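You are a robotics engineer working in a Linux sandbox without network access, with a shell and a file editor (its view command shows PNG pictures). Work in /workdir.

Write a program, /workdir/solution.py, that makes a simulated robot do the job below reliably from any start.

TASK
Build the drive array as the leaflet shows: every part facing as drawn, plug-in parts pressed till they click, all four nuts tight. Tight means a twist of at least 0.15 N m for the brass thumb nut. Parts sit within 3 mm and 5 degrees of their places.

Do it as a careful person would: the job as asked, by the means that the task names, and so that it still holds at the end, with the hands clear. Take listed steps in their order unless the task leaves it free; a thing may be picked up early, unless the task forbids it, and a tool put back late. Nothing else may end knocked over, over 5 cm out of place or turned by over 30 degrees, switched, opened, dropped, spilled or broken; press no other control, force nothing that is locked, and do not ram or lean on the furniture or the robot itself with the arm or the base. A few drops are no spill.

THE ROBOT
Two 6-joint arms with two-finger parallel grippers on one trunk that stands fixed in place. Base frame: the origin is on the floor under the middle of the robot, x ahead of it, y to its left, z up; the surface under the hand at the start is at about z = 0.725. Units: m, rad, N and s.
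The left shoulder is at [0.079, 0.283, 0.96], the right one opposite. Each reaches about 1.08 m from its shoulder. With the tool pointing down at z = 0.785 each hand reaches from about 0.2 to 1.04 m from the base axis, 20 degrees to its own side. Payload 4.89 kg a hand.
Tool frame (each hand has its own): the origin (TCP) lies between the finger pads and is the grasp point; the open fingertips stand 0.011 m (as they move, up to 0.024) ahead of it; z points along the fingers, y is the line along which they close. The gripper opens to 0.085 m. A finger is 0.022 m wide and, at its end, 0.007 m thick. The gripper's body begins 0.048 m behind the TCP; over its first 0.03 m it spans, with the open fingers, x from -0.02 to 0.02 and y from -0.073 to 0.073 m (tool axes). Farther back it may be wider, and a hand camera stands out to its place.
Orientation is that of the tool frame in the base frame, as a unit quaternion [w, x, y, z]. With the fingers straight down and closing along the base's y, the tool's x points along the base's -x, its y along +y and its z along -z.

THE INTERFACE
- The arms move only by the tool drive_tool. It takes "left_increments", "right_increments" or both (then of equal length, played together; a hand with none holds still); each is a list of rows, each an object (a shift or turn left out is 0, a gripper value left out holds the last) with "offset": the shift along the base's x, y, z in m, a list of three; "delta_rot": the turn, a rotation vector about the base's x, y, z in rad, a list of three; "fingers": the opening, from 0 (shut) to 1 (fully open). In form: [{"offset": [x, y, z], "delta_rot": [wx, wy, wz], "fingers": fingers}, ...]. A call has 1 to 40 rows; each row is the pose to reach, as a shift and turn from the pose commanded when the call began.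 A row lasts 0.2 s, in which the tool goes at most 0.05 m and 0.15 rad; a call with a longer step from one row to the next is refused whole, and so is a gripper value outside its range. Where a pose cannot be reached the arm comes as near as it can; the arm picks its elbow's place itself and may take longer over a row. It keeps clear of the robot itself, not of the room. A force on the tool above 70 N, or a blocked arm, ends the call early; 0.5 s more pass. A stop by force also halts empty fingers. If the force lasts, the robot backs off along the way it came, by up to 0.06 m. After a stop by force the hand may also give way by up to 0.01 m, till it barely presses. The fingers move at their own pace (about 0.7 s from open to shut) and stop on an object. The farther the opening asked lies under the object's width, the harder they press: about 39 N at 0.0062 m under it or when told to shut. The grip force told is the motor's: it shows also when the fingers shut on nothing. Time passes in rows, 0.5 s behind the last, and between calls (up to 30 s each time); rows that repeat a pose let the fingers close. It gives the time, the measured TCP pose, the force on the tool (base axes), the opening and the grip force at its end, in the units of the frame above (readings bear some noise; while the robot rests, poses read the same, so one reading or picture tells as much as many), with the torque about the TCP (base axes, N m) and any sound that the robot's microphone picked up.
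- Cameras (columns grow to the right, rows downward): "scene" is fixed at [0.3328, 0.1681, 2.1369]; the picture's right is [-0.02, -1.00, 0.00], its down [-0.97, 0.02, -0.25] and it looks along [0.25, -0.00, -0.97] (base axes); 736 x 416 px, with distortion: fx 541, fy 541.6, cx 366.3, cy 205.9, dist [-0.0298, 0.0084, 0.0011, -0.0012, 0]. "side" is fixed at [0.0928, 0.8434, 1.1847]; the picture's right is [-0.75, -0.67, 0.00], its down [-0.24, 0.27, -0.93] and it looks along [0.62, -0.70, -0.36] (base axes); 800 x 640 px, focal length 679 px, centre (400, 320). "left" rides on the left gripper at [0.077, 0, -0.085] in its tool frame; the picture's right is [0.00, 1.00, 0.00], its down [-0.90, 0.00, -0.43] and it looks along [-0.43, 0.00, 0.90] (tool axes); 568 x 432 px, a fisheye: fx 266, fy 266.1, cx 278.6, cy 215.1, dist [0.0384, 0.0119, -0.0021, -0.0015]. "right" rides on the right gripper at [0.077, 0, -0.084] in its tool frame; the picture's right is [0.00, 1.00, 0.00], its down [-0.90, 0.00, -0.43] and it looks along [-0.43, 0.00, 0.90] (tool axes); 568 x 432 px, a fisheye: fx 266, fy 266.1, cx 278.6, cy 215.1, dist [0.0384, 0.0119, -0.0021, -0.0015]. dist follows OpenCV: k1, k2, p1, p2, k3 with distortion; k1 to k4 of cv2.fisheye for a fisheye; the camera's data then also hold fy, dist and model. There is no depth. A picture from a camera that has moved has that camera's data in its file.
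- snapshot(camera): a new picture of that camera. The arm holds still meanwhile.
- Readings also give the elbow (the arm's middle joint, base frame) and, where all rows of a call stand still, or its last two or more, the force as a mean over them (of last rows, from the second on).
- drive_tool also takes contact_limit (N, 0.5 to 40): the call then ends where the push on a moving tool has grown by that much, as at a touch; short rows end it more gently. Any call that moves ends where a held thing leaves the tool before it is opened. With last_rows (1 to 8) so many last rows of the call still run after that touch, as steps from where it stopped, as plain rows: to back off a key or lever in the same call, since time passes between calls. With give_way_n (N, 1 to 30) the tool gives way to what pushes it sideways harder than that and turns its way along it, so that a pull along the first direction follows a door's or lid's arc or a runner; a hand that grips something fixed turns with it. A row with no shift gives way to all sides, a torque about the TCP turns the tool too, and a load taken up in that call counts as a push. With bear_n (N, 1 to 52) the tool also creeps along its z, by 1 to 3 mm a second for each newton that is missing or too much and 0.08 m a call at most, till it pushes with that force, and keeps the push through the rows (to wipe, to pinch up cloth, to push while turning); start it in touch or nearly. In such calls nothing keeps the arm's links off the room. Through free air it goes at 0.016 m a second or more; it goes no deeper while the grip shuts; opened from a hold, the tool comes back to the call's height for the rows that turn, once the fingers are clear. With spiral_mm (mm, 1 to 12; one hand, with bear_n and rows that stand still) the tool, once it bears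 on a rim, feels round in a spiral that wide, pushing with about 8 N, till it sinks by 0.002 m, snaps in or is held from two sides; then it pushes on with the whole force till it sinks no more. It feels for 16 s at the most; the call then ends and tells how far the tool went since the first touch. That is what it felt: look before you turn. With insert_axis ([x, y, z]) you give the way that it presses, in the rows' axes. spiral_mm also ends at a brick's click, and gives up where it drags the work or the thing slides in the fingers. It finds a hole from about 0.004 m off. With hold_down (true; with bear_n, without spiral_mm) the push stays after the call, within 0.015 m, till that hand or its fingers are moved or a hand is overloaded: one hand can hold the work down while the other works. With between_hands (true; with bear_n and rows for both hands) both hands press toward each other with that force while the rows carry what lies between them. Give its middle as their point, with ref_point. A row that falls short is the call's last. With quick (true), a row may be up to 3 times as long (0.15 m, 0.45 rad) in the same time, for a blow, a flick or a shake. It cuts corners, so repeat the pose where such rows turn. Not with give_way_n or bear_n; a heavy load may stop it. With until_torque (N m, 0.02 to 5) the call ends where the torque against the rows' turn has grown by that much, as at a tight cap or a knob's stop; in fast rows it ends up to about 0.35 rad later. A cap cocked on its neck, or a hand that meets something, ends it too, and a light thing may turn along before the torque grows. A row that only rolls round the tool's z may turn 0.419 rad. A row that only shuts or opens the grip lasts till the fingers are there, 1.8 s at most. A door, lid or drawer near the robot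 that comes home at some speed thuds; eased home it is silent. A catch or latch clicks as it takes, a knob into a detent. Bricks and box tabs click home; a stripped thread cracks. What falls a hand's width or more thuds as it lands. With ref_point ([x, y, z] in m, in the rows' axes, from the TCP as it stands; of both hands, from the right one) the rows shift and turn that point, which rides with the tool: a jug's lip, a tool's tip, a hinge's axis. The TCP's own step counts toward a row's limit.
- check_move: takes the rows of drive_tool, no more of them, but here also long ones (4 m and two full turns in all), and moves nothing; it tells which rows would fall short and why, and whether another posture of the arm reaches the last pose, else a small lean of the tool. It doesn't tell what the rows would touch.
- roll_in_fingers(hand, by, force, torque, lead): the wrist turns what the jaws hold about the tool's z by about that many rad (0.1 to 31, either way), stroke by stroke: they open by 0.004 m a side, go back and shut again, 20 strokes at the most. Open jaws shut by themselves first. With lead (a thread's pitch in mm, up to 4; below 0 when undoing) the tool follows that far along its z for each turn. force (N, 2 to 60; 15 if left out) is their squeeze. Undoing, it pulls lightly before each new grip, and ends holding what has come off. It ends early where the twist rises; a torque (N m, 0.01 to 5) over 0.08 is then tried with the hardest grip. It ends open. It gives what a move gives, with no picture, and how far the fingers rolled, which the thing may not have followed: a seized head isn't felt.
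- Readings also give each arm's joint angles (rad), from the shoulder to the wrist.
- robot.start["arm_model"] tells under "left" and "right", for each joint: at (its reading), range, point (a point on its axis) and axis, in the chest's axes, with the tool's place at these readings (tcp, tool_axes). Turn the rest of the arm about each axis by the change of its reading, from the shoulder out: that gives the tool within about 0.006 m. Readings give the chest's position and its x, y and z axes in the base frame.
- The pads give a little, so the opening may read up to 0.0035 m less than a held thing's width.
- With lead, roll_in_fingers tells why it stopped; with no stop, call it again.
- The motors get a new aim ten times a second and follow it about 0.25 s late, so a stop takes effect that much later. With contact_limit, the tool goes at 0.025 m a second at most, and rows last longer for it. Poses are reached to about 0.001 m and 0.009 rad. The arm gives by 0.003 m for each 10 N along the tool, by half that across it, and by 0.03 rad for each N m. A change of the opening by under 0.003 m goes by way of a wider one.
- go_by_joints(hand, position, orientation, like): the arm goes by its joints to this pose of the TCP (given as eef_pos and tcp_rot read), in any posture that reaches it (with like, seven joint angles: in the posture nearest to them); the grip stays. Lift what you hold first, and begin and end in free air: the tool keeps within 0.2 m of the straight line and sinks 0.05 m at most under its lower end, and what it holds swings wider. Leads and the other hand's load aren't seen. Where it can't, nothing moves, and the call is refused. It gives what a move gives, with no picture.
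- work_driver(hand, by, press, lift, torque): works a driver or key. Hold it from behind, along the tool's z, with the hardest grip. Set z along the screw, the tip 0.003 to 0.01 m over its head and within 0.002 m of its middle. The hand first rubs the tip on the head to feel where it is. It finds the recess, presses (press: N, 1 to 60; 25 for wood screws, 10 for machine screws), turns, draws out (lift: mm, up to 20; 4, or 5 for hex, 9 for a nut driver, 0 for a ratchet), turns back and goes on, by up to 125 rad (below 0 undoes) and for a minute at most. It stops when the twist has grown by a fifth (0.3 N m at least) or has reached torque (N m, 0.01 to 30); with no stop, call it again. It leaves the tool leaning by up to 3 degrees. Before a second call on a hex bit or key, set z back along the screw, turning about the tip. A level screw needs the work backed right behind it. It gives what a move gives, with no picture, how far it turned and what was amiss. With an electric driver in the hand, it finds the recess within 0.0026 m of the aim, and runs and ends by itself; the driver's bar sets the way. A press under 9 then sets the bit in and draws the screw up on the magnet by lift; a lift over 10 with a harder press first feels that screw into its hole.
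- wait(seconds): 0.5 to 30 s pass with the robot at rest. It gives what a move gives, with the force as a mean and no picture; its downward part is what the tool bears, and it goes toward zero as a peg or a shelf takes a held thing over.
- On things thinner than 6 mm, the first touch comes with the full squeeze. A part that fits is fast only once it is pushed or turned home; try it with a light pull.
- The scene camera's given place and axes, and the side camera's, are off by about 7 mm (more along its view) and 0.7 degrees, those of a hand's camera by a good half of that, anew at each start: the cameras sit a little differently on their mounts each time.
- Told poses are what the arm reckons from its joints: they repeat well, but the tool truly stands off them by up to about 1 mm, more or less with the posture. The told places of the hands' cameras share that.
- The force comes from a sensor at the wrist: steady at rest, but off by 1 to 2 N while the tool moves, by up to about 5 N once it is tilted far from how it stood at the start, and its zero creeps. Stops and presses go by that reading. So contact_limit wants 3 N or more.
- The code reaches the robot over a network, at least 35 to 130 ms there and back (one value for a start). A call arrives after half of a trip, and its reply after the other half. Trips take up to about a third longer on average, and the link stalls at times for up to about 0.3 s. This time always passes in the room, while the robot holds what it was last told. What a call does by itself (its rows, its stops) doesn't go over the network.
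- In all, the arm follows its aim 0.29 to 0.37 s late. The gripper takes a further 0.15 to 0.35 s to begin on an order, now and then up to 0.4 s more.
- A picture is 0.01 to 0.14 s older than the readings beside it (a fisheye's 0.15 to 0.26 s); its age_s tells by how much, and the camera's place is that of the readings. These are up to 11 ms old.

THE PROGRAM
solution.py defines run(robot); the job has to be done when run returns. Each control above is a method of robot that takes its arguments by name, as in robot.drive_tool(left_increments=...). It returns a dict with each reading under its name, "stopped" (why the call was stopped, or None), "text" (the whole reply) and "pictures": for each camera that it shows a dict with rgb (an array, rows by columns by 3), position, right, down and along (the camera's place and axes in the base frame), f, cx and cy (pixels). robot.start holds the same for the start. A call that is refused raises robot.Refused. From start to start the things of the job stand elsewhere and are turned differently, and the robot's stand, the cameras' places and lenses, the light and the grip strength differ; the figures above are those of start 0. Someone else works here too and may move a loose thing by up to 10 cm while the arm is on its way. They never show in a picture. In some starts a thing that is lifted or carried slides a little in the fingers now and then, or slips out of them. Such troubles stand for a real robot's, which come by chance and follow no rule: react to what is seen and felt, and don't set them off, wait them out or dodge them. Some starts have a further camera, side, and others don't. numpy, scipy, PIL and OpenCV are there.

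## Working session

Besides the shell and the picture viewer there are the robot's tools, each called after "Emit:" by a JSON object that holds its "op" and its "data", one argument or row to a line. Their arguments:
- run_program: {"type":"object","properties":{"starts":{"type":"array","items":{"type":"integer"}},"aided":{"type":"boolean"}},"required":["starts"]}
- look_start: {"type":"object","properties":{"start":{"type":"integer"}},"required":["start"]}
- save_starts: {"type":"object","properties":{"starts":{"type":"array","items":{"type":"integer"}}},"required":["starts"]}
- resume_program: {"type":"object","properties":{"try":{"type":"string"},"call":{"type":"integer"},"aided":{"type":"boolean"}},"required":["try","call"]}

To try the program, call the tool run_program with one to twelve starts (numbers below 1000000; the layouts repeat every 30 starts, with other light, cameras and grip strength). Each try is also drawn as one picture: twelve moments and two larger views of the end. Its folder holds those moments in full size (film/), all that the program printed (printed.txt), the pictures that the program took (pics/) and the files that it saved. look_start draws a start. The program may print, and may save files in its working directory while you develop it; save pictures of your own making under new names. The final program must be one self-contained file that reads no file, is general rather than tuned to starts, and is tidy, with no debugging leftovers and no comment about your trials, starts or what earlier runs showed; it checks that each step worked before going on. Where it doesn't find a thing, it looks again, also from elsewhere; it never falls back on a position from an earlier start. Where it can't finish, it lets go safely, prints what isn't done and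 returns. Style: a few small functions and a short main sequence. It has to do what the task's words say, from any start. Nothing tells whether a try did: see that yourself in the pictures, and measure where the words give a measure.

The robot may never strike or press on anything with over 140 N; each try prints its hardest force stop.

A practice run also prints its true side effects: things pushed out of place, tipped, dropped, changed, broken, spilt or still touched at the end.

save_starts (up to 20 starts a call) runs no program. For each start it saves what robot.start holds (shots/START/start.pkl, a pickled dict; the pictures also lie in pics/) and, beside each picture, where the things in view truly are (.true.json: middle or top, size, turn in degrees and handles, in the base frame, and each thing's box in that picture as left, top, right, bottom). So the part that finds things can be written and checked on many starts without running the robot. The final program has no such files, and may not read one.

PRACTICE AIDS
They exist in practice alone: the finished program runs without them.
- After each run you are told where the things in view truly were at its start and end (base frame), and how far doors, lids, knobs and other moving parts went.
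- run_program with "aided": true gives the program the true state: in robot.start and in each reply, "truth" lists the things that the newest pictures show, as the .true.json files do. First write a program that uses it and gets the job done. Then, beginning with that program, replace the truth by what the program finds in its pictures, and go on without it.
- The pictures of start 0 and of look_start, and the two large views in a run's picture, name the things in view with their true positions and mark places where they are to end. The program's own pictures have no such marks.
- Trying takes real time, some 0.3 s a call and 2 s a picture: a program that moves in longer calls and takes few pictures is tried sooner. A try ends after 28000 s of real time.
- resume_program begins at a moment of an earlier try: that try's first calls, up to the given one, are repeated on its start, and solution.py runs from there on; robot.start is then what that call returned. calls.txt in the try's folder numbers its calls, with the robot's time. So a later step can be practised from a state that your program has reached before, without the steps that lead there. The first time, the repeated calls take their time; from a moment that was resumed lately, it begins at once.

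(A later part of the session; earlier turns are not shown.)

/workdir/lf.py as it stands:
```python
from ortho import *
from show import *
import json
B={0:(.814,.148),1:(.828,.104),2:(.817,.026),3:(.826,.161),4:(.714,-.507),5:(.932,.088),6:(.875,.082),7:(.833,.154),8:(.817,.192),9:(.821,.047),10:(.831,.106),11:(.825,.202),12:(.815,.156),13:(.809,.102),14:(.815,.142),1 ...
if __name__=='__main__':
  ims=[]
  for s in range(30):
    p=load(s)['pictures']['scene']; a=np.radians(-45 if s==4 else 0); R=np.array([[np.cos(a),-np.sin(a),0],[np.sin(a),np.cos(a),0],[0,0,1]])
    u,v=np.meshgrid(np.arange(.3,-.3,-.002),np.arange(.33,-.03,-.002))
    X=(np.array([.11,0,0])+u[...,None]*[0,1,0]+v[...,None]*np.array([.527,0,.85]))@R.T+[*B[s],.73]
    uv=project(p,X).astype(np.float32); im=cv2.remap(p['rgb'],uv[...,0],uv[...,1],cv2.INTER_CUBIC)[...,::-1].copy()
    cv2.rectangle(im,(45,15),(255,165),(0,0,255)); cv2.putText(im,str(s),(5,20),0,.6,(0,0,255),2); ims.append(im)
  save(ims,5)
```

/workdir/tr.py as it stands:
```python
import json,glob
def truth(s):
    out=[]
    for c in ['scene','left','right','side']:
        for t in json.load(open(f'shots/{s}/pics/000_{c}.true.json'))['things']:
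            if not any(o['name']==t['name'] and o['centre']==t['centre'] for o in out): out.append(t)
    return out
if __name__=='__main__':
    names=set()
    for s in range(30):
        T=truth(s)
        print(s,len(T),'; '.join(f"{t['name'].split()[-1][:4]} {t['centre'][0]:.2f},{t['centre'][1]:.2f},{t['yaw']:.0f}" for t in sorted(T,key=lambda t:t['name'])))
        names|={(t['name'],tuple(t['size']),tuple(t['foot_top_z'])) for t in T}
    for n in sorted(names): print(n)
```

View /workdir/v/a.png

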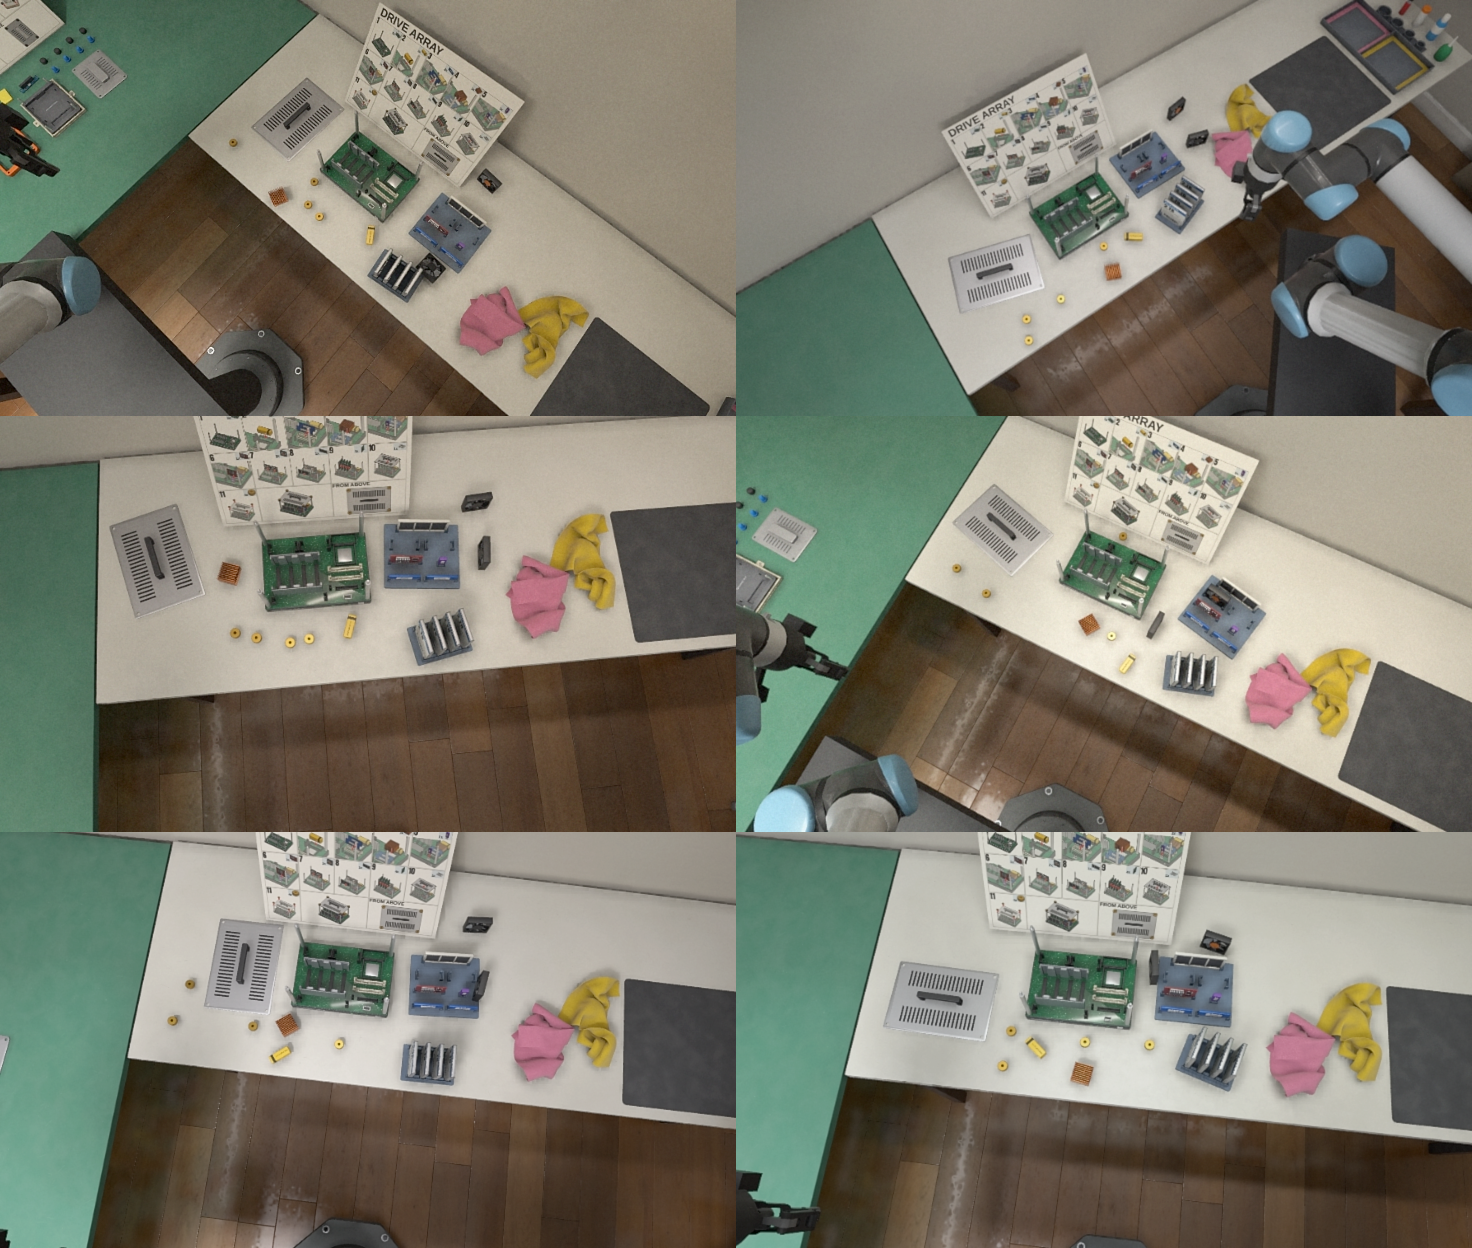

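```bash
cd /workdir && ls && wc -l src/*.py && cat src/a_head.py src/b_models.py
```

```text
ba.py
base_dev.py
build.sh
cal24.pkl
cal9.pkl
core.py
dv.py
exp1.py
exp2.py
exp3.py
exp_head.py
faces.py
geo.py
leaf.py
lf.py
m1.py
m2.py
m3.py
ortho.py
pics
pp.sh
runs
sheet.py
shots
show.py
solution.py
src
start0
sv.py
sweep.pkl
sweep.py
t1.py
t2.py
t3.py
tr.py
v
v1.py
   60 src/a_head.py
  216 src/b_models.py
  194 src/c_vision.py
   96 src/c_xfind.py
  113 src/d_arm.py
   55 src/f_plan.py
  734 total
"""Builds the drive array as its leaflet shows.

Every thing is a small model of coloured solids. The models are fitted to the edges in the
pictures to find the things, and the same models keep the hands clear of them. The kit's own
axes: x to the right, y to the back, z up, with the origin in the middle of the underside.
"""
import functools
import itertools

import cv2
import numpy as np
from scipy.optimize import least_squares
from scipy.spatial.transform import Rotation

MM = 0.001
TABLE = 0.725
X, Y, Z = np.eye(3)


class Trouble(Exception):
    """A step did not work."""


# ---------------------------------------------------------------- poses

def pose_of(place=(0, 0, 0), turn=(0, 0, 0)):
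    pose = np.eye(4)
    pose[:3, :3] = Rotation.from_rotvec(turn).as_matrix()
    pose[:3, 3] = place
    return pose


def shifted(pose, shift):
    return pose_of(shift) @ pose


def turned(pose, turn):
    """The pose turned about its own origin, by a rotation vector in the room's axes."""
    return pose_of(pose[:3, 3], turn) @ shifted(pose, -pose[:3, 3])


def carry(pose, points):
    return np.asarray(points) @ pose[:3, :3].T + pose[:3, 3]


def turn_between(start, end):
    return Rotation.from_matrix(end[:3, :3] @ start[:3, :3].T).as_rotvec()


def yaw_of(pose):
    return np.arctan2(pose[1, 0], pose[0, 0])


def unit(vectors):
    return vectors / (np.linalg.norm(vectors, axis=-1, keepdims=True) + 1e-12)


inverse = np.linalg.inv
length = np.linalg.norm


# ---------------------------------------------------------------- models (sizes in mm)

# Colours as shares of the table's white. UNSEEN solids hide things and are kept clear of,
# but their looks are not relied on.
WHITE, UNSEEN = (1, 1, 1), (np.nan,) * 3
BLACK, DARK, STEEL, BRIGHT = (.12, .12, .12), (.22, .22, .22), (.55, .56, .58), (.8, .8, .82)
GREEN, CREAM, SLATE, BLUE = (.1, .32, .18), (.72, .68, .55), (.3, .37, .47), (.1, .27, .65)
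YELLOW, BRASS, COPPER, ORANGE = (.95, .75, .1), (.7, .5, .12), (.55, .25, .12), (.75, .35, .12)
PURPLE, RED = (.45, .17, .65), (.55, .12, .12)


def box(x, y, wide, deep, low, high, colour, round_about=-1):
    """A solid: a box, or a cylinder about the given axis."""
    return x - wide / 2, y - deep / 2, low, x + wide / 2, y + deep / 2, high, *colour, round_about


def frame(x, y, wide, deep, low, high, colour, wall=2.5):
    """Four walls, by their outer size."""
    return ([box(x + s * (wide - wall) / 2, y, wall, deep, low, high, colour) for s in (-1, 1)]
            + [box(x, y + s * (deep - wall) / 2, wide, wall, low, high, colour) for s in (-1, 1)])


def guides(x, y, wide, deep, low, high, colour, lips=8):
    """Two channels that hold an upright part by its ends, by their outer size."""
    return [solid for s in (-1, 1) for solid in (
        box(x + s * (wide - 2.5) / 2, y, 2.5, deep, low, high, colour),
        box(x + s * (wide - lips) / 2, y - deep / 2 + 1, lips, 2, low, high, colour),
        box(x + s * (wide - lips) / 2, y + deep / 2 - 1, lips, 2, low, high, colour))]


def drive_cage(x, y, low, high, colour):
    """Two ribbed walls with four slots between them."""
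    ribs = [(-28, 12.5), (0, 12.5), (28, 12.5), (-50.5, 2), (50.5, 2)]
    return [solid for s in (-1, 1) for solid in (
        box(x, y + s * 37.8, 103, 2, low, high, colour),
        *[box(x + at, y + s * 33.5, wide, 7, low, high, colour) for at, wide in ribs])]


class Model:
    """A set of solids."""

    def __init__(self, solids):
        rows = np.array(solids, float)
        self.low, self.high = rows[:, :3] * MM, rows[:, 3:6] * MM
        self.colour, self.round = rows[:, 6:9], rows[:, 9].astype(int)
        self.middles, self.halves = (self.low + self.high) / 2, (self.high - self.low) / 2
        self.middle = (self.low.min(0) + self.high.max(0)) / 2
        self.size = self.high.max(0) - self.low.min(0)
        self.radius = length(self.size) / 2

    def outline(self):
        """Points along the edges, and the tangents there."""
        seen = np.flatnonzero(np.isfinite(self.colour[:, 0]))
        return np.hsplit(np.vstack([self.edges(i, MM + self.radius / 70) for i in seen]), 2)

    def edges(self, i, spacing):
        middle, half, rows = self.middles[i], self.halves[i], []
        for axis in range(3):
            a, b, c = np.roll(np.diag(half), -axis, axis=0)
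            if self.round[i] < 0:
                count = int(2 * half[axis] / spacing)
                rows += [[*(middle + a * (2 * k + 1 - count) / count + b * s + c * t), *unit(a)]
                         for k in range(count) for s in (-1, 1) for t in (-1, 1)]
            elif self.round[i] == axis:
                for t in np.linspace(0, 2 * np.pi, max(12, int(7 * length(b) / spacing)), False):
                    rows += [[*(middle + a * s + b * np.cos(t) + c * np.sin(t)),
                              *unit(c * np.cos(t) - b * np.sin(t))] for s in (-1, 1)]
        return np.reshape(rows, (-1, 6))


POSTS = [(-106, 71), (106, -71), (106, 71), (-106, -71)]
SOLIDS = {
    'base': [
        box(0, 0, 231, 161, 3, 21.5, DARK), box(0, 0, 229.5, 159.5, 21, 22.6, GREEN),
        box(66.2, 28, 30, 30, 22, 26, BRIGHT),
        *frame(66.1, 28, 44.6, 44.6, 22, 31.5, BLACK, 2), *frame(66.1, 64.1, 55.3, 23.7, 22, 32.5, BLACK),
        *[solid for y in (-5.2, -26.2) for solid in (
            box(64, y, 72, 8.5, 22, 32.5, CREAM), *guides(64, y, 74.5, 10, 22, 42.5, CREAM, 6))],
        box(64, -47.2, 48, 6.4, 22, 32.5, BLACK), *guides(64, -47.3, 76, 7.7, 22, 50.5, BLACK, 6),
        *frame(64, -69.6, 17.4, 10, 22, 35.5, BRIGHT, 2),
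        *guides(-65, 50, 67, 21.6, 22, 51.5, BLACK), *guides(3, 50, 67, 21.6, 22, 51.5, BLACK),
        *guides(-38.2, -66.1, 119, 13, 22, 51.5, BLACK), *drive_cage(-40.2, -12, 22, 67, STEEL),
        *[box(x, -12, 9.8, 48.6, 22, 26.5, BLACK) for x in (-82, -54, -26, 2)],
        *[box(x, y, 11, 11, 22, 136, UNSEEN, 2) for x, y in POSTS],
        *[box(x, y, 6, 6, 136, 149, UNSEEN, 2) for x, y in POSTS]],
    'tray': [
        box(0, 0, 168, 150, 0, 8, SLATE), *guides(0, 60, 119, 12, 8, 20, SLATE),
        *[solid for x in (-41, 41) for solid in guides(x, 22, 67, 21, 8, 20, SLATE)],
        *[solid for x in (-41, 41) for solid in guides(x, -56, 75, 10, 8, 20, SLATE)],
        *guides(-38, -20, 76, 8, 8, 20, SLATE), *frame(42, -20, 18, 11, 8, 18, SLATE)],
    'rack': [box(0, 0, 124, 86, 0, 8, SLATE), *drive_cage(0, 0, 8, 24, SLATE)],
    'battery': [box(0, 0, 50, 18, 0, 20, YELLOW), box(17.5, 0, 5, 18.4, 0, 20.2, BLACK)],
    'memory module': [box(0, 0, 68, 4, 0, 30, BLUE)],
    'heat sink': [box(0, 0, 40, 40, 0, 24, COPPER)],
    'boot stick': [box(0, 0, 17, 8, 12, 41, PURPLE), box(0, 0, 12, 4.5, 0, 12, BRIGHT)],
    'controller card': [box(0, 0, 70, 1.6, 0, 54, RED), box(-12, -4, 30, 7, 15, 47, UNSEEN)],
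    'fan': [box(0, 0, 60, 15, 0, 60, BLACK)],
    'dust filter': [box(0, 0, 112, 6, 0, 56, WHITE), box(0, 0, 104, 6.2, 4, 52, DARK)],
    'drive': [box(0, 0, 9.5, 70, 0, 100, BRIGHT), box(4.5, 0, 0.7, 62, 4, 94, GREEN)],
    'top plate': [
        box(0, 0, 230, 160, 0, 3, STEEL), box(0, 0, 93, 13, 20, 28, BLACK),
        *[box(x, 0, 12, 13, 3, 20, BLACK) for x in (-40, 40)],
        *[box(x, y, 4, 36, 2, 3.1, BLACK) for x in range(-81, 82, 9) for y in (-42, 42)],
        *[box(x, y, 8, 8, 0, 3.1, UNSEEN, 2) for x, y in POSTS]],
    'nut': [box(0, 0, 22, 22, 0, 14, BRASS, 2), box(0, 0, 6, 6, 0, 14.1, BLACK, 2)],
    'leaflet': [
        box(0, 0, 420, 300, -4, 0, WHITE), box(121, -105, 96, 66, 0, 0.1, STEEL),
        *[box(x, -30, 4, 258, 0, 0.1, DARK) for x in (-202, 40, 202)],
        *[box(x, 13, 4, 172, 0, 0.1, DARK) for x in (-121, -40, 121)],
        *[box(0, y, 404, 4, 0, 0.1, DARK) for y in (-142, -56, 30, 117)]],
    'room': [box(0, 0, 4000, 4000, -50, 0, WHITE), box(0, 350, 4000, 60, 0, 2000, WHITE)],
}

# What the tray and the rack hold, and where (mm).
HOLDS = {
    'tray': (('memory module', -41, -56, 8), ('memory module', 41, -56, 8),
             ('controller card', -38, -20, 8), ('boot stick', 42, -20, 8), ('dust filter', 0, 60, 8)),
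    'rack': tuple(('drive', x, 0, 8) for x in (-42, -14, 14, 42)),
}


@functools.cache
def model_of(kind, load=()):
    """A thing's model, together with the parts that it carries."""
    return Model(SOLIDS[kind] + [np.add(solid, [*place, *place, 0, 0, 0, 0])
                                 for part, *place in load for solid in SOLIDS[part]])


def fingertip(opening):
    """How far the fingertips stand ahead of the TCP (m) at this opening (m)."""
    return np.sqrt(0.0575 ** 2 - (opening / 2 - 0.0057) ** 2) - 0.033


@functools.cache
def gripper(opening):
    """The hand's solids in the tool frame."""
    pad, tip, swing = opening / 2 / MM, fingertip(opening) / MM, opening / 0.085
    solids = [box(0, 0, 40, 76, -100, -48, UNSEEN), box(-43, 0, 26, 30, -118, -80, UNSEEN),
              box(55, 0, 46, 10, -125, -102, UNSEEN), box(0, 0, 76, 44, -290, -98, UNSEEN),
              box(0, 0, 44, 76, -290, -98, UNSEEN), box(0, 0, 62, 62, -290, -98, UNSEEN)]
    for s in (-1, 1):
        solids += [box(0, s * (pad + 3.6), 22, 7.2, tip - 8, tip, UNSEEN),
                   box(0, s * (pad + 6), 22, 12, tip - 38, tip - 8, UNSEEN),
                   box(0, s * (pad + 15), 30, 30, tip - 52, tip - 38, UNSEEN),
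                   box(0, s * (25 + 12 * swing), 39, 50 + 24 * swing, -52, tip - 52, UNSEEN),
                   box(0, s * (31 + 6 * swing), 39, 62 + 12 * swing, -95, -52, UNSEEN)]
    return Model(solids)


CAMERA_BOX = Model([box(82, 0, 38, 28, -115, -81, UNSEEN)])


class Thing:
    def __init__(self, kind, pose, model=None):
        self.kind, self.pose, self.model = kind, pose, model or model_of(kind)
        self.carrier = self.slot = None

    def at(self, pose):
        return Thing(self.kind, pose, self.model)

    @property
    def middle(self):
        return carry(self.pose, self.model.middle)


def cast(origin, rays, things):
    """How far each ray goes, and the colour that it meets."""
    depth, colour = np.full(len(rays), np.inf), np.ones((len(rays), 3))
    for thing in things:
        model, towards = thing.model, thing.middle - origin
        near = np.flatnonzero(length(np.cross(rays, towards), axis=1) < model.radius)
        if not near.size:
            continue
        start = carry(inverse(thing.pose), origin)
        way = (rays[near] @ thing.pose[:3, :3]).T[:, :, None] + 1e-12
        a, b = (model.low - start).T[:, None] / way, (model.high - start).T[:, None] / way
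        enter, leave = np.minimum(a, b).max(0), np.maximum(a, b).min(0)
        for i in np.flatnonzero(model.round >= 0):
            across = np.arange(3) != model.round[i]
            off, flat = (start - model.middles[i])[across], way[across, :, 0]
            square = (flat ** 2).sum(0)
            closest = -off @ flat / square
            chord = closest ** 2 - (off @ off - model.halves[i][across][0] ** 2) / square
            chord = np.sign(chord) * np.sqrt(abs(chord))
            enter[:, i] = np.maximum(enter[:, i], closest - chord)
            leave[:, i] = np.minimum(leave[:, i], closest + chord)
        enter[(enter > leave) | (enter < 0)] = np.inf
        first, reach = enter.argmin(1), enter.min(1)
        nearer = reach < depth[near]
        depth[near[nearer]], colour[near[nearer]] = reach[nearer], model.colour[first[nearer]]
    return depth, colour


def gap(thing, others, enough=0.02):
    """The least gap between a thing and the others (below 0 where they overlap)."""
    least, mine = enough, thing.pose[:3, :3].T
    for other in others:
        if length(thing.middle - other.middle) > thing.model.radius + other.model.radius + least:
            continue
        theirs = other.pose[:3, :3].T
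        crossed = np.cross(mine[:, None], theirs).reshape(9, 3)
        axes = np.vstack([mine, theirs, unit(crossed[length(crossed, axis=1) > 0.01])]).T
        apart = (carry(thing.pose, thing.model.middles) @ axes)[:, None] \
            - carry(other.pose, other.model.middles) @ axes
        spans = (thing.model.halves @ abs(mine @ axes))[:, None] \
            + other.model.halves @ abs(theirs @ axes)
        least = min(least, (abs(apart) - spans).max(2).min())
    return least



def lowest(things):
    return min((carry(thing.pose, thing.model.middles)[:, 2]
                - thing.model.halves @ abs(thing.pose[2, :3])).min() for thing in things)
```

```bash
cd /workdir && cat src/c_vision.py src/c_xfind.py sv.py
```

```text
# ---------------------------------------------------------------- fitting models to pictures

class View:
    """A picture, scaled so that the table is white, with its camera."""

    def __init__(self, picture, mount=None, hands=()):
        self.told = pose_of(picture['position'])
        self.told[:3, :3] = Rotation.from_matrix(
            np.column_stack([picture[axis] for axis in ('right', 'down', 'along')])).as_matrix()
        self.pose, self.hands = self.told if mount is None else self.told @ mount, list(hands)
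        self.focus = np.array([picture['f'], picture.get('fy', picture['f'])])
        self.centre = np.array([picture['cx'], picture['cy']])
        self.fisheye = picture.get('model') == 'fisheye'
        self.dist = np.array(picture.get('dist', np.zeros(5)), float)
        rgb = cv2.GaussianBlur(picture['rgb'].astype(np.float32), (0, 0), 0.7)
        pixels = rgb[::4, ::4].reshape(-1, 3)
        lightness = pixels.min(1)
        low, high = np.percentile(lightness, (80, 92))
        self.image = rgb / np.median(pixels[(lightness >= low) & (lightness <= high)], axis=0)

    @property
    def eye(self):
        return self.pose[:3, 3]

    def distort(self, flat):
        """Points of the ideal picture plane as the lens shows them."""
        k, square = self.dist, (flat ** 2).sum(-1, keepdims=True)
        if self.fisheye:
            return flat * (1 + square * (k[0] + square * (k[1] + square * (k[2] + square * k[3]))))
        return (flat * (1 + square * (k[0] + square * (k[1] + square * k[4])))
                + 2 * flat * (flat @ k[[3, 2]])[..., None] + square * k[[3, 2]])

    def project(self, points):
        local = (points - self.eye) @ self.pose[:3, :3]
        flat, ahead = local[..., :2], local[..., 2:]
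        if self.fisheye:
            flat = unit(flat) * np.arctan2(length(flat, axis=-1, keepdims=True), ahead)
        else:
            flat = flat / np.maximum(ahead, 1e-3)
        return self.distort(flat) * self.focus + self.centre

    def rays(self, pixels):
        shown = flat = (pixels - self.centre) / self.focus
        for _ in range(6):
            flat = flat + shown - self.distort(flat)
        angle = length(flat, axis=-1, keepdims=True)
        angle = angle if self.fisheye else np.arctan(angle)
        return np.concatenate([unit(flat) * np.sin(angle), np.cos(angle)], -1) @ self.pose[:3, :3].T

    def inside(self, pixels):
        inside = ((pixels > 3) & (pixels < np.array(self.image.shape[1::-1]) - 4)).all(-1)
        return inside & (length(pixels - self.centre, axis=-1) < 280) if self.fisheye else inside

    def colours(self, pixels):
        pixels = np.asarray(pixels, np.float32)
        return cv2.remap(self.image, pixels, None, cv2.INTER_LINEAR, borderMode=cv2.BORDER_REPLICATE)


class Edges:
    """The edge points of a thing that a view should show, with the change of colour at each."""

    def __init__(self, view, thing, others):
        local, tangents = thing.model.outline
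        points = carry(thing.pose, local)
        pixels = view.project(points)
        along = view.project(points + 1e-4 * tangents @ thing.pose[:3, :3].T) - pixels
        normals = unit(along[:, ::-1] * (1, -1))
        scene, keep = [thing, *others, *view.hands], np.flatnonzero(view.inside(pixels))
        away = points[keep] - view.eye
        keep = keep[cast(view.eye, unit(away), scene)[0] > length(away, axis=1) - 0.4 * MM]
        before, after = (cast(view.eye, view.rays(pixels[keep] + s * normals[keep]), scene)[1]
                         for s in (-0.8, 0.8))
        clear = length(after - before, axis=1) > 0.1
        self.view, self.change = view, (after - before)[clear]
        self.local, self.normals = local[keep[clear]], normals[keep[clear]]

    def offsets(self, pose):
        return (self.view.project(carry(pose, self.local)) * self.normals).sum(1)

    def profile(self, pose, span):
        """How well the picture shows each edge, at half-pixel steps across it (0 to 1)."""
        steps = np.arange(-span - 2, span + 3)[:, None] / 2
        pixels = self.view.project(carry(pose, self.local))[:, None] + steps * self.normals[:, None]
        colours = self.view.colours(pixels)
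        change = np.einsum('nsc,nc->ns', colours[:, 4:] - colours[:, :-4], unit(self.change))
        return np.maximum(change, 0) / (abs(change) + 0.04 + 0.15 * length(self.change, axis=1)[:, None])

    def nearest(self, pose, span):
        """The offset (pixels) and strength of the best edge near each point."""
        profile = self.profile(pose, span + 1)
        steps = np.arange(-span, span + 1)
        left, middle, right = profile[:, :-2], profile[:, 1:-1], profile[:, 2:]
        peaks = middle * ((middle >= left) & (middle > right))
        best = (peaks * (1 - 0.5 * (steps / span) ** 2)).argmax(1)
        rows = np.arange(len(best)), best
        fine = (right - left)[rows] / np.maximum((2 * middle - left - right)[rows], 1e-6) / 2
        return (steps[best] + np.clip(fine, -0.5, 0.5)) / 2, peaks[rows]


def visible_edges(thing, views, others):
    return [edges for view in views if len((edges := Edges(view, thing, others)).local)]


def moved(thing, freedoms, amounts):
    """The thing's pose after shifts and turns about its middle (rows of six, the room's axes)."""
    step = amounts @ freedoms
    return pose_of(thing.middle + step[:3], step[3:]) @ shifted(thing.pose, -thing.middle)


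def slopes(thing, seen, freedoms):
    """How far each edge point moves across its edge for each freedom (pixels)."""
    return np.vstack([np.column_stack([
        (edges.offsets(moved(thing, freedoms, 0.01 * one)) - edges.offsets(thing.pose)) / 0.01
        for one in np.eye(len(freedoms))]) for edges in seen])


def search(thing, views, others, freedoms):
    """Tries a grid over up to three freedoms; gives the best pose and its mean edge strength."""
    seen = visible_edges(thing, views, others)
    if sum(len(edges.local) for edges in seen) < 12:
        return thing, 0.0
    slope = slopes(thing, seen, freedoms)
    counts = np.clip(np.percentile(abs(slope), 90, axis=0) / 1.2, 1, 9).astype(int)
    grid = np.array(list(itertools.product(*[np.linspace(-1, 1, 2 * n + 1) for n in counts])))
    span, every = int(min(2 * abs(slope).sum(1).max(), 120)) + 2, len(slope) // 400 + 1
    profile = np.vstack([edges.profile(thing.pose, span) for edges in seen])[::every]
    at = np.clip(np.rint(2 * grid @ slope[::every].T).astype(int) + span, 0, 2 * span)
    scores = profile[np.arange(len(profile)), at].mean(1)
    return thing.at(moved(thing, freedoms, grid[scores.argmax()])), scores.max()


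def weighted_step(slope, offsets, strengths, sofar):
    """A robust least-squares step, drawn gently towards the first guess."""
    step = np.zeros(slope.shape[1])
    for scale in (2.0, 1.0, 0.7, 0.7):
        weights = strengths ** 2 / (1 + ((offsets - slope @ step) / scale) ** 2) ** 2
        step = np.linalg.solve(slope.T * weights @ slope + np.eye(len(step)),
                               slope.T * weights @ offsets - sofar)
    return step


def refine(thing, views, others, freedoms):
    """Settles the model on the edges; gives it and the share of its edges that are found."""
    sofar = np.zeros(len(freedoms))
    for span in (7, 5, 3):
        seen = visible_edges(thing, views, others)
        if sum(len(edges.local) for edges in seen) < 12:
            return thing, 0.0
        for _ in range(2):
            offsets, strengths = np.hstack([edges.nearest(thing.pose, span) for edges in seen])
            slope = slopes(thing, seen, freedoms)
            step = weighted_step(slope, offsets, strengths, sofar)
            thing, sofar = thing.at(moved(thing, freedoms, step)), sofar + step
    return thing, np.mean((abs(offsets - slope @ step) < 1.2) & (strengths > 0.35))


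def on_table(shift, turn):
    return np.diag([shift, shift, 0, 0, 0, turn])[[0, 1, 5]]


def any_way(shift, turn):
    return np.diag([shift] * 3 + [turn] * 3)


def fit(thing, views, others, freedoms):
    thing = search(thing, views, others, freedoms)[0]
    return refine(search(thing, views, others, freedoms / 4)[0], views, others, freedoms)



def calibrate(views, thing, others):
    """Finds the camera's error on its mount, and the thing's pose, from views from several sides."""
    marks = []
    for view in views:
        seen = fit(thing, [view], others, on_table(0.016, 0.05))[0]
        seen, share = refine(seen, [view], others, any_way(0.005, 0.02))
        if share > 0.45:
            edges = Edges(view, seen, others)
            offsets, strengths = edges.nearest(seen.pose, 3)
            marks.append((edges, edges.offsets(seen.pose) + offsets, strengths))
    if len(marks) < 3:
        raise Trouble(f'the {thing.kind} is not seen well enough')

    def misses(amounts):
        pose = moved(thing, on_table(1, 1), amounts[6:])
        for view in views:
            view.pose = view.told @ pose_of(amounts[:3], amounts[3:6])
        return np.concatenate([amounts[:6] / 0.002, *[
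            (edges.offsets(pose) - found) * strengths for edges, found, strengths in marks]])

    amounts = least_squares(misses, np.zeros(9), x_scale=0.01).x
    amounts = least_squares(misses, amounts, x_scale=0.01, loss='cauchy', f_scale=0.5).x
    return pose_of(amounts[:3], amounts[3:6]), thing.at(moved(thing, on_table(1, 1), amounts[6:]))

# ---------------------------------------------------------------- finding things

# The patch that gives a thing away: its colour, its height and its half width (mm).
MARKS = {'base': (GREEN, 23, 70), 'tray': (SLATE, 8, 60), 'rack': (BLACK, 30, 30),
         'top plate': (BLACK, 15, 14), 'heat sink': (COPPER, 18, 16), 'battery': (YELLOW, 15, 11),
         'fan': (BLACK, 35, 14), 'nut': (BRASS, 11, 8)}


def tone(colours):
    """Hue and saturation, with lightness counting for less."""
    level = np.mean(colours, -1, keepdims=True)
    return np.concatenate([(colours - level) / (level + 0.1), 0.4 * np.log(level + 0.1)], -1)


def likeness(seen, colour, behind):
    """Near 1 where what is seen has the colour, near -1 where it is like what lies behind."""
    seen, colour, behind = tone(seen), tone(colour), tone(behind)
    return ((length(seen - behind, axis=-1) - length(seen - colour, axis=-1))
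            / (length(colour - behind, axis=-1) + 0.05))


def agreement(thing, views, others):
    """How well the pictures show the thing's colours in its place (-1 to 1)."""
    spots = np.random.default_rng(0).uniform(-0.5, 0.5, (600, 3)) * thing.model.size + thing.model.middle
    likes = []
    for view in views:
        pixels = view.project(carry(thing.pose, spots))
        rays, scene = view.rays(pixels), [*others, *view.hands]
        colour, behind = cast(view.eye, rays, [thing, *scene])[1], cast(view.eye, rays, scene)[1]
        shown = view.inside(pixels) & (length(colour - behind, axis=1) > 0.15)
        likes += list(likeness(view.colours(pixels[None])[0], colour, behind)[shown])
    return np.mean(likes) if len(likes) > 30 else 0.0


def table_grid(centre, reach, cell, height=0.0):
    steps = np.arange(-reach, reach, cell)
    return np.stack(np.meshgrid(centre[0] + steps, centre[1] + steps, TABLE + height), -1)[:, :, 0]


def patches(kind, view, others, centre, reach, count):
    """The likeliest places of a thing's patch of colour that no other thing accounts for."""
    colour, height, half = MARKS[kind]
    cell = max(half * MM / 3, reach / 160)
    grid = table_grid(centre, reach, cell, height * MM)
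    pixels = view.project(grid)
    behind = cast(view.eye, unit(grid - view.eye).reshape(-1, 3), [*others, *view.hands])[1]
    like = likeness(view.colours(pixels), np.array(colour), behind.reshape(grid.shape))
    like = np.clip(np.nan_to_num(like), 0, 1) * view.inside(pixels)
    near, wide = (cv2.GaussianBlur(like, (0, 0), spread * half * MM / cell) for spread in (0.7, 2.2))
    stands_out = near - 1.5 * wide
    peaks = (stands_out == cv2.dilate(stands_out, np.ones((7, 7)))) & (stands_out > 0.02)
    return grid[peaks][np.argsort(-stands_out[peaks])[:count]]


def stood(thing, place, turn):
    """The thing turned as given, with its middle over a place, resting at the table's height."""
    pose = pose_of(place) @ turn @ pose_of(-thing.model.middle)
    return thing.at(shifted(pose, (TABLE - lowest([thing.at(pose)])) * Z))


def judged(thing, views, others, freedoms):
    """The thing settled on the pictures' edges, and how sure it is that it is there (0 to 1)."""
    thing, share = refine(thing, views, others, freedoms)
    return thing, share * np.clip(0.3 + 1.5 * agreement(thing, views, others), 0, 1)


def find_at(thing, place, views, others, leans=(0,)):
    """The thing as it fits best near a place, turned any way, and how sure that is."""
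    turns = 1 if thing.kind == 'nut' else 16 + 16 * int(thing.model.radius > 0.07)
    leeway = on_table(0.008 + thing.model.radius / 7, np.pi / turns * (turns > 1))
    guesses = [stood(thing, place, pose_of(turn=2 * np.pi * k / turns * Z) @ pose_of(turn=lean * X))
               for k in range(turns) for lean in leans]
    guesses = sorted((search(guess, views, others, leeway) for guess in guesses), key=lambda g: -g[1])
    return max((judged(search(guess, views, others, leeway / 3)[0], views, others, leeway)
                for guess, _ in guesses[:4]), key=lambda found: found[1])


def find_all(thing, count, view, others, centre, reach, leans=(0,)):
    """Up to so many things of a kind in a view, the surest first."""
    seen = [find_at(thing, place, [view], others, leans)
            for place in patches(thing.kind, view, others, centre, reach, count + 3)]
    found = []
    for one, sure in sorted(seen, key=lambda pair: -pair[1]):
        if sure > 0.25 and gap(one, found) > -0.004:
            one.sure = sure
            found.append(one)
    return found[:count]


def find_leaflet(base, view):
    """The leaflet, which leans back behind the base."""
    upright = base.pose @ pose_of((0, 0.11, 0), 1.016 * X) @ pose_of(0.15 * Y)
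    leeway = np.hstack([0.02 * base.pose[:3, :2].T, np.zeros((2, 3))])
    return max((search(Thing('leaflet', upright @ pose_of(x * X)), [view], [base], leeway)
                for x in np.linspace(-0.12, 0.12, 9)), key=lambda found: found[1])[0]
from dv import *
import time,sys
from lf import B
from tr import truth
from sheet import load
NAMES={'backup battery':'battery','copper heat sink':'heat sink','cooling fan':'fan','array drive':'drive','brass thumb nut':'nut'}
def survey(v):
    T=find_all(Thing('base',np.eye(4)),1,v,[],(.7,0),.9)
    base=T[0]; T.append(find_leaflet(base,v)); T[-1].sure=0
    for kind,n in (('tray',1),('rack',1),('top plate',1),('heat sink',1),('battery',1),('fan',2),('nut',4)):
        T+=find_all(Thing(kind,np.eye(4),model_of(kind,HOLDS.get(kind,()))),n,v,T,base.middle,.6)
    return T
if __name__=='__main__':
  ims=[]
  for s in map(int,sys.argv[1:]):
    p=pickle.load(open(f'runs/008_start{s}/pics.pkl','rb'))['scene'] if s>=30 else load(s)['pictures']['scene']
    v=View(p); t=time.time(); T=survey(v); tr=truth(s%30); out=[]
    for th in T:
        c=[np.array(x['centre']) for x in tr if NAMES.get(x['name'],x['name'])==th.kind]
        e=min(length((x-th.middle)[:2]) for x in c)*1000 if c and th.kind!='nut' else length(th.middle[:2]-B[s%30])*1000 if th.kind=='base' else -1
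        out.append(f"{th.kind[-4:]} {th.sure:.2f}"+(f"/{e:.0f}" if e>=0 else '')+(f"@{np.degrees(yaw_of(th.pose)):.0f}" if th.kind in('base','tray','rack') else ''))
    print(s,f'{time.time()-t:.0f}s',len(T),' '.join(out),flush=True)
    ims.append(overlay(v,T,s=2,pad=10))
  show.save(ims[:4],2)
```

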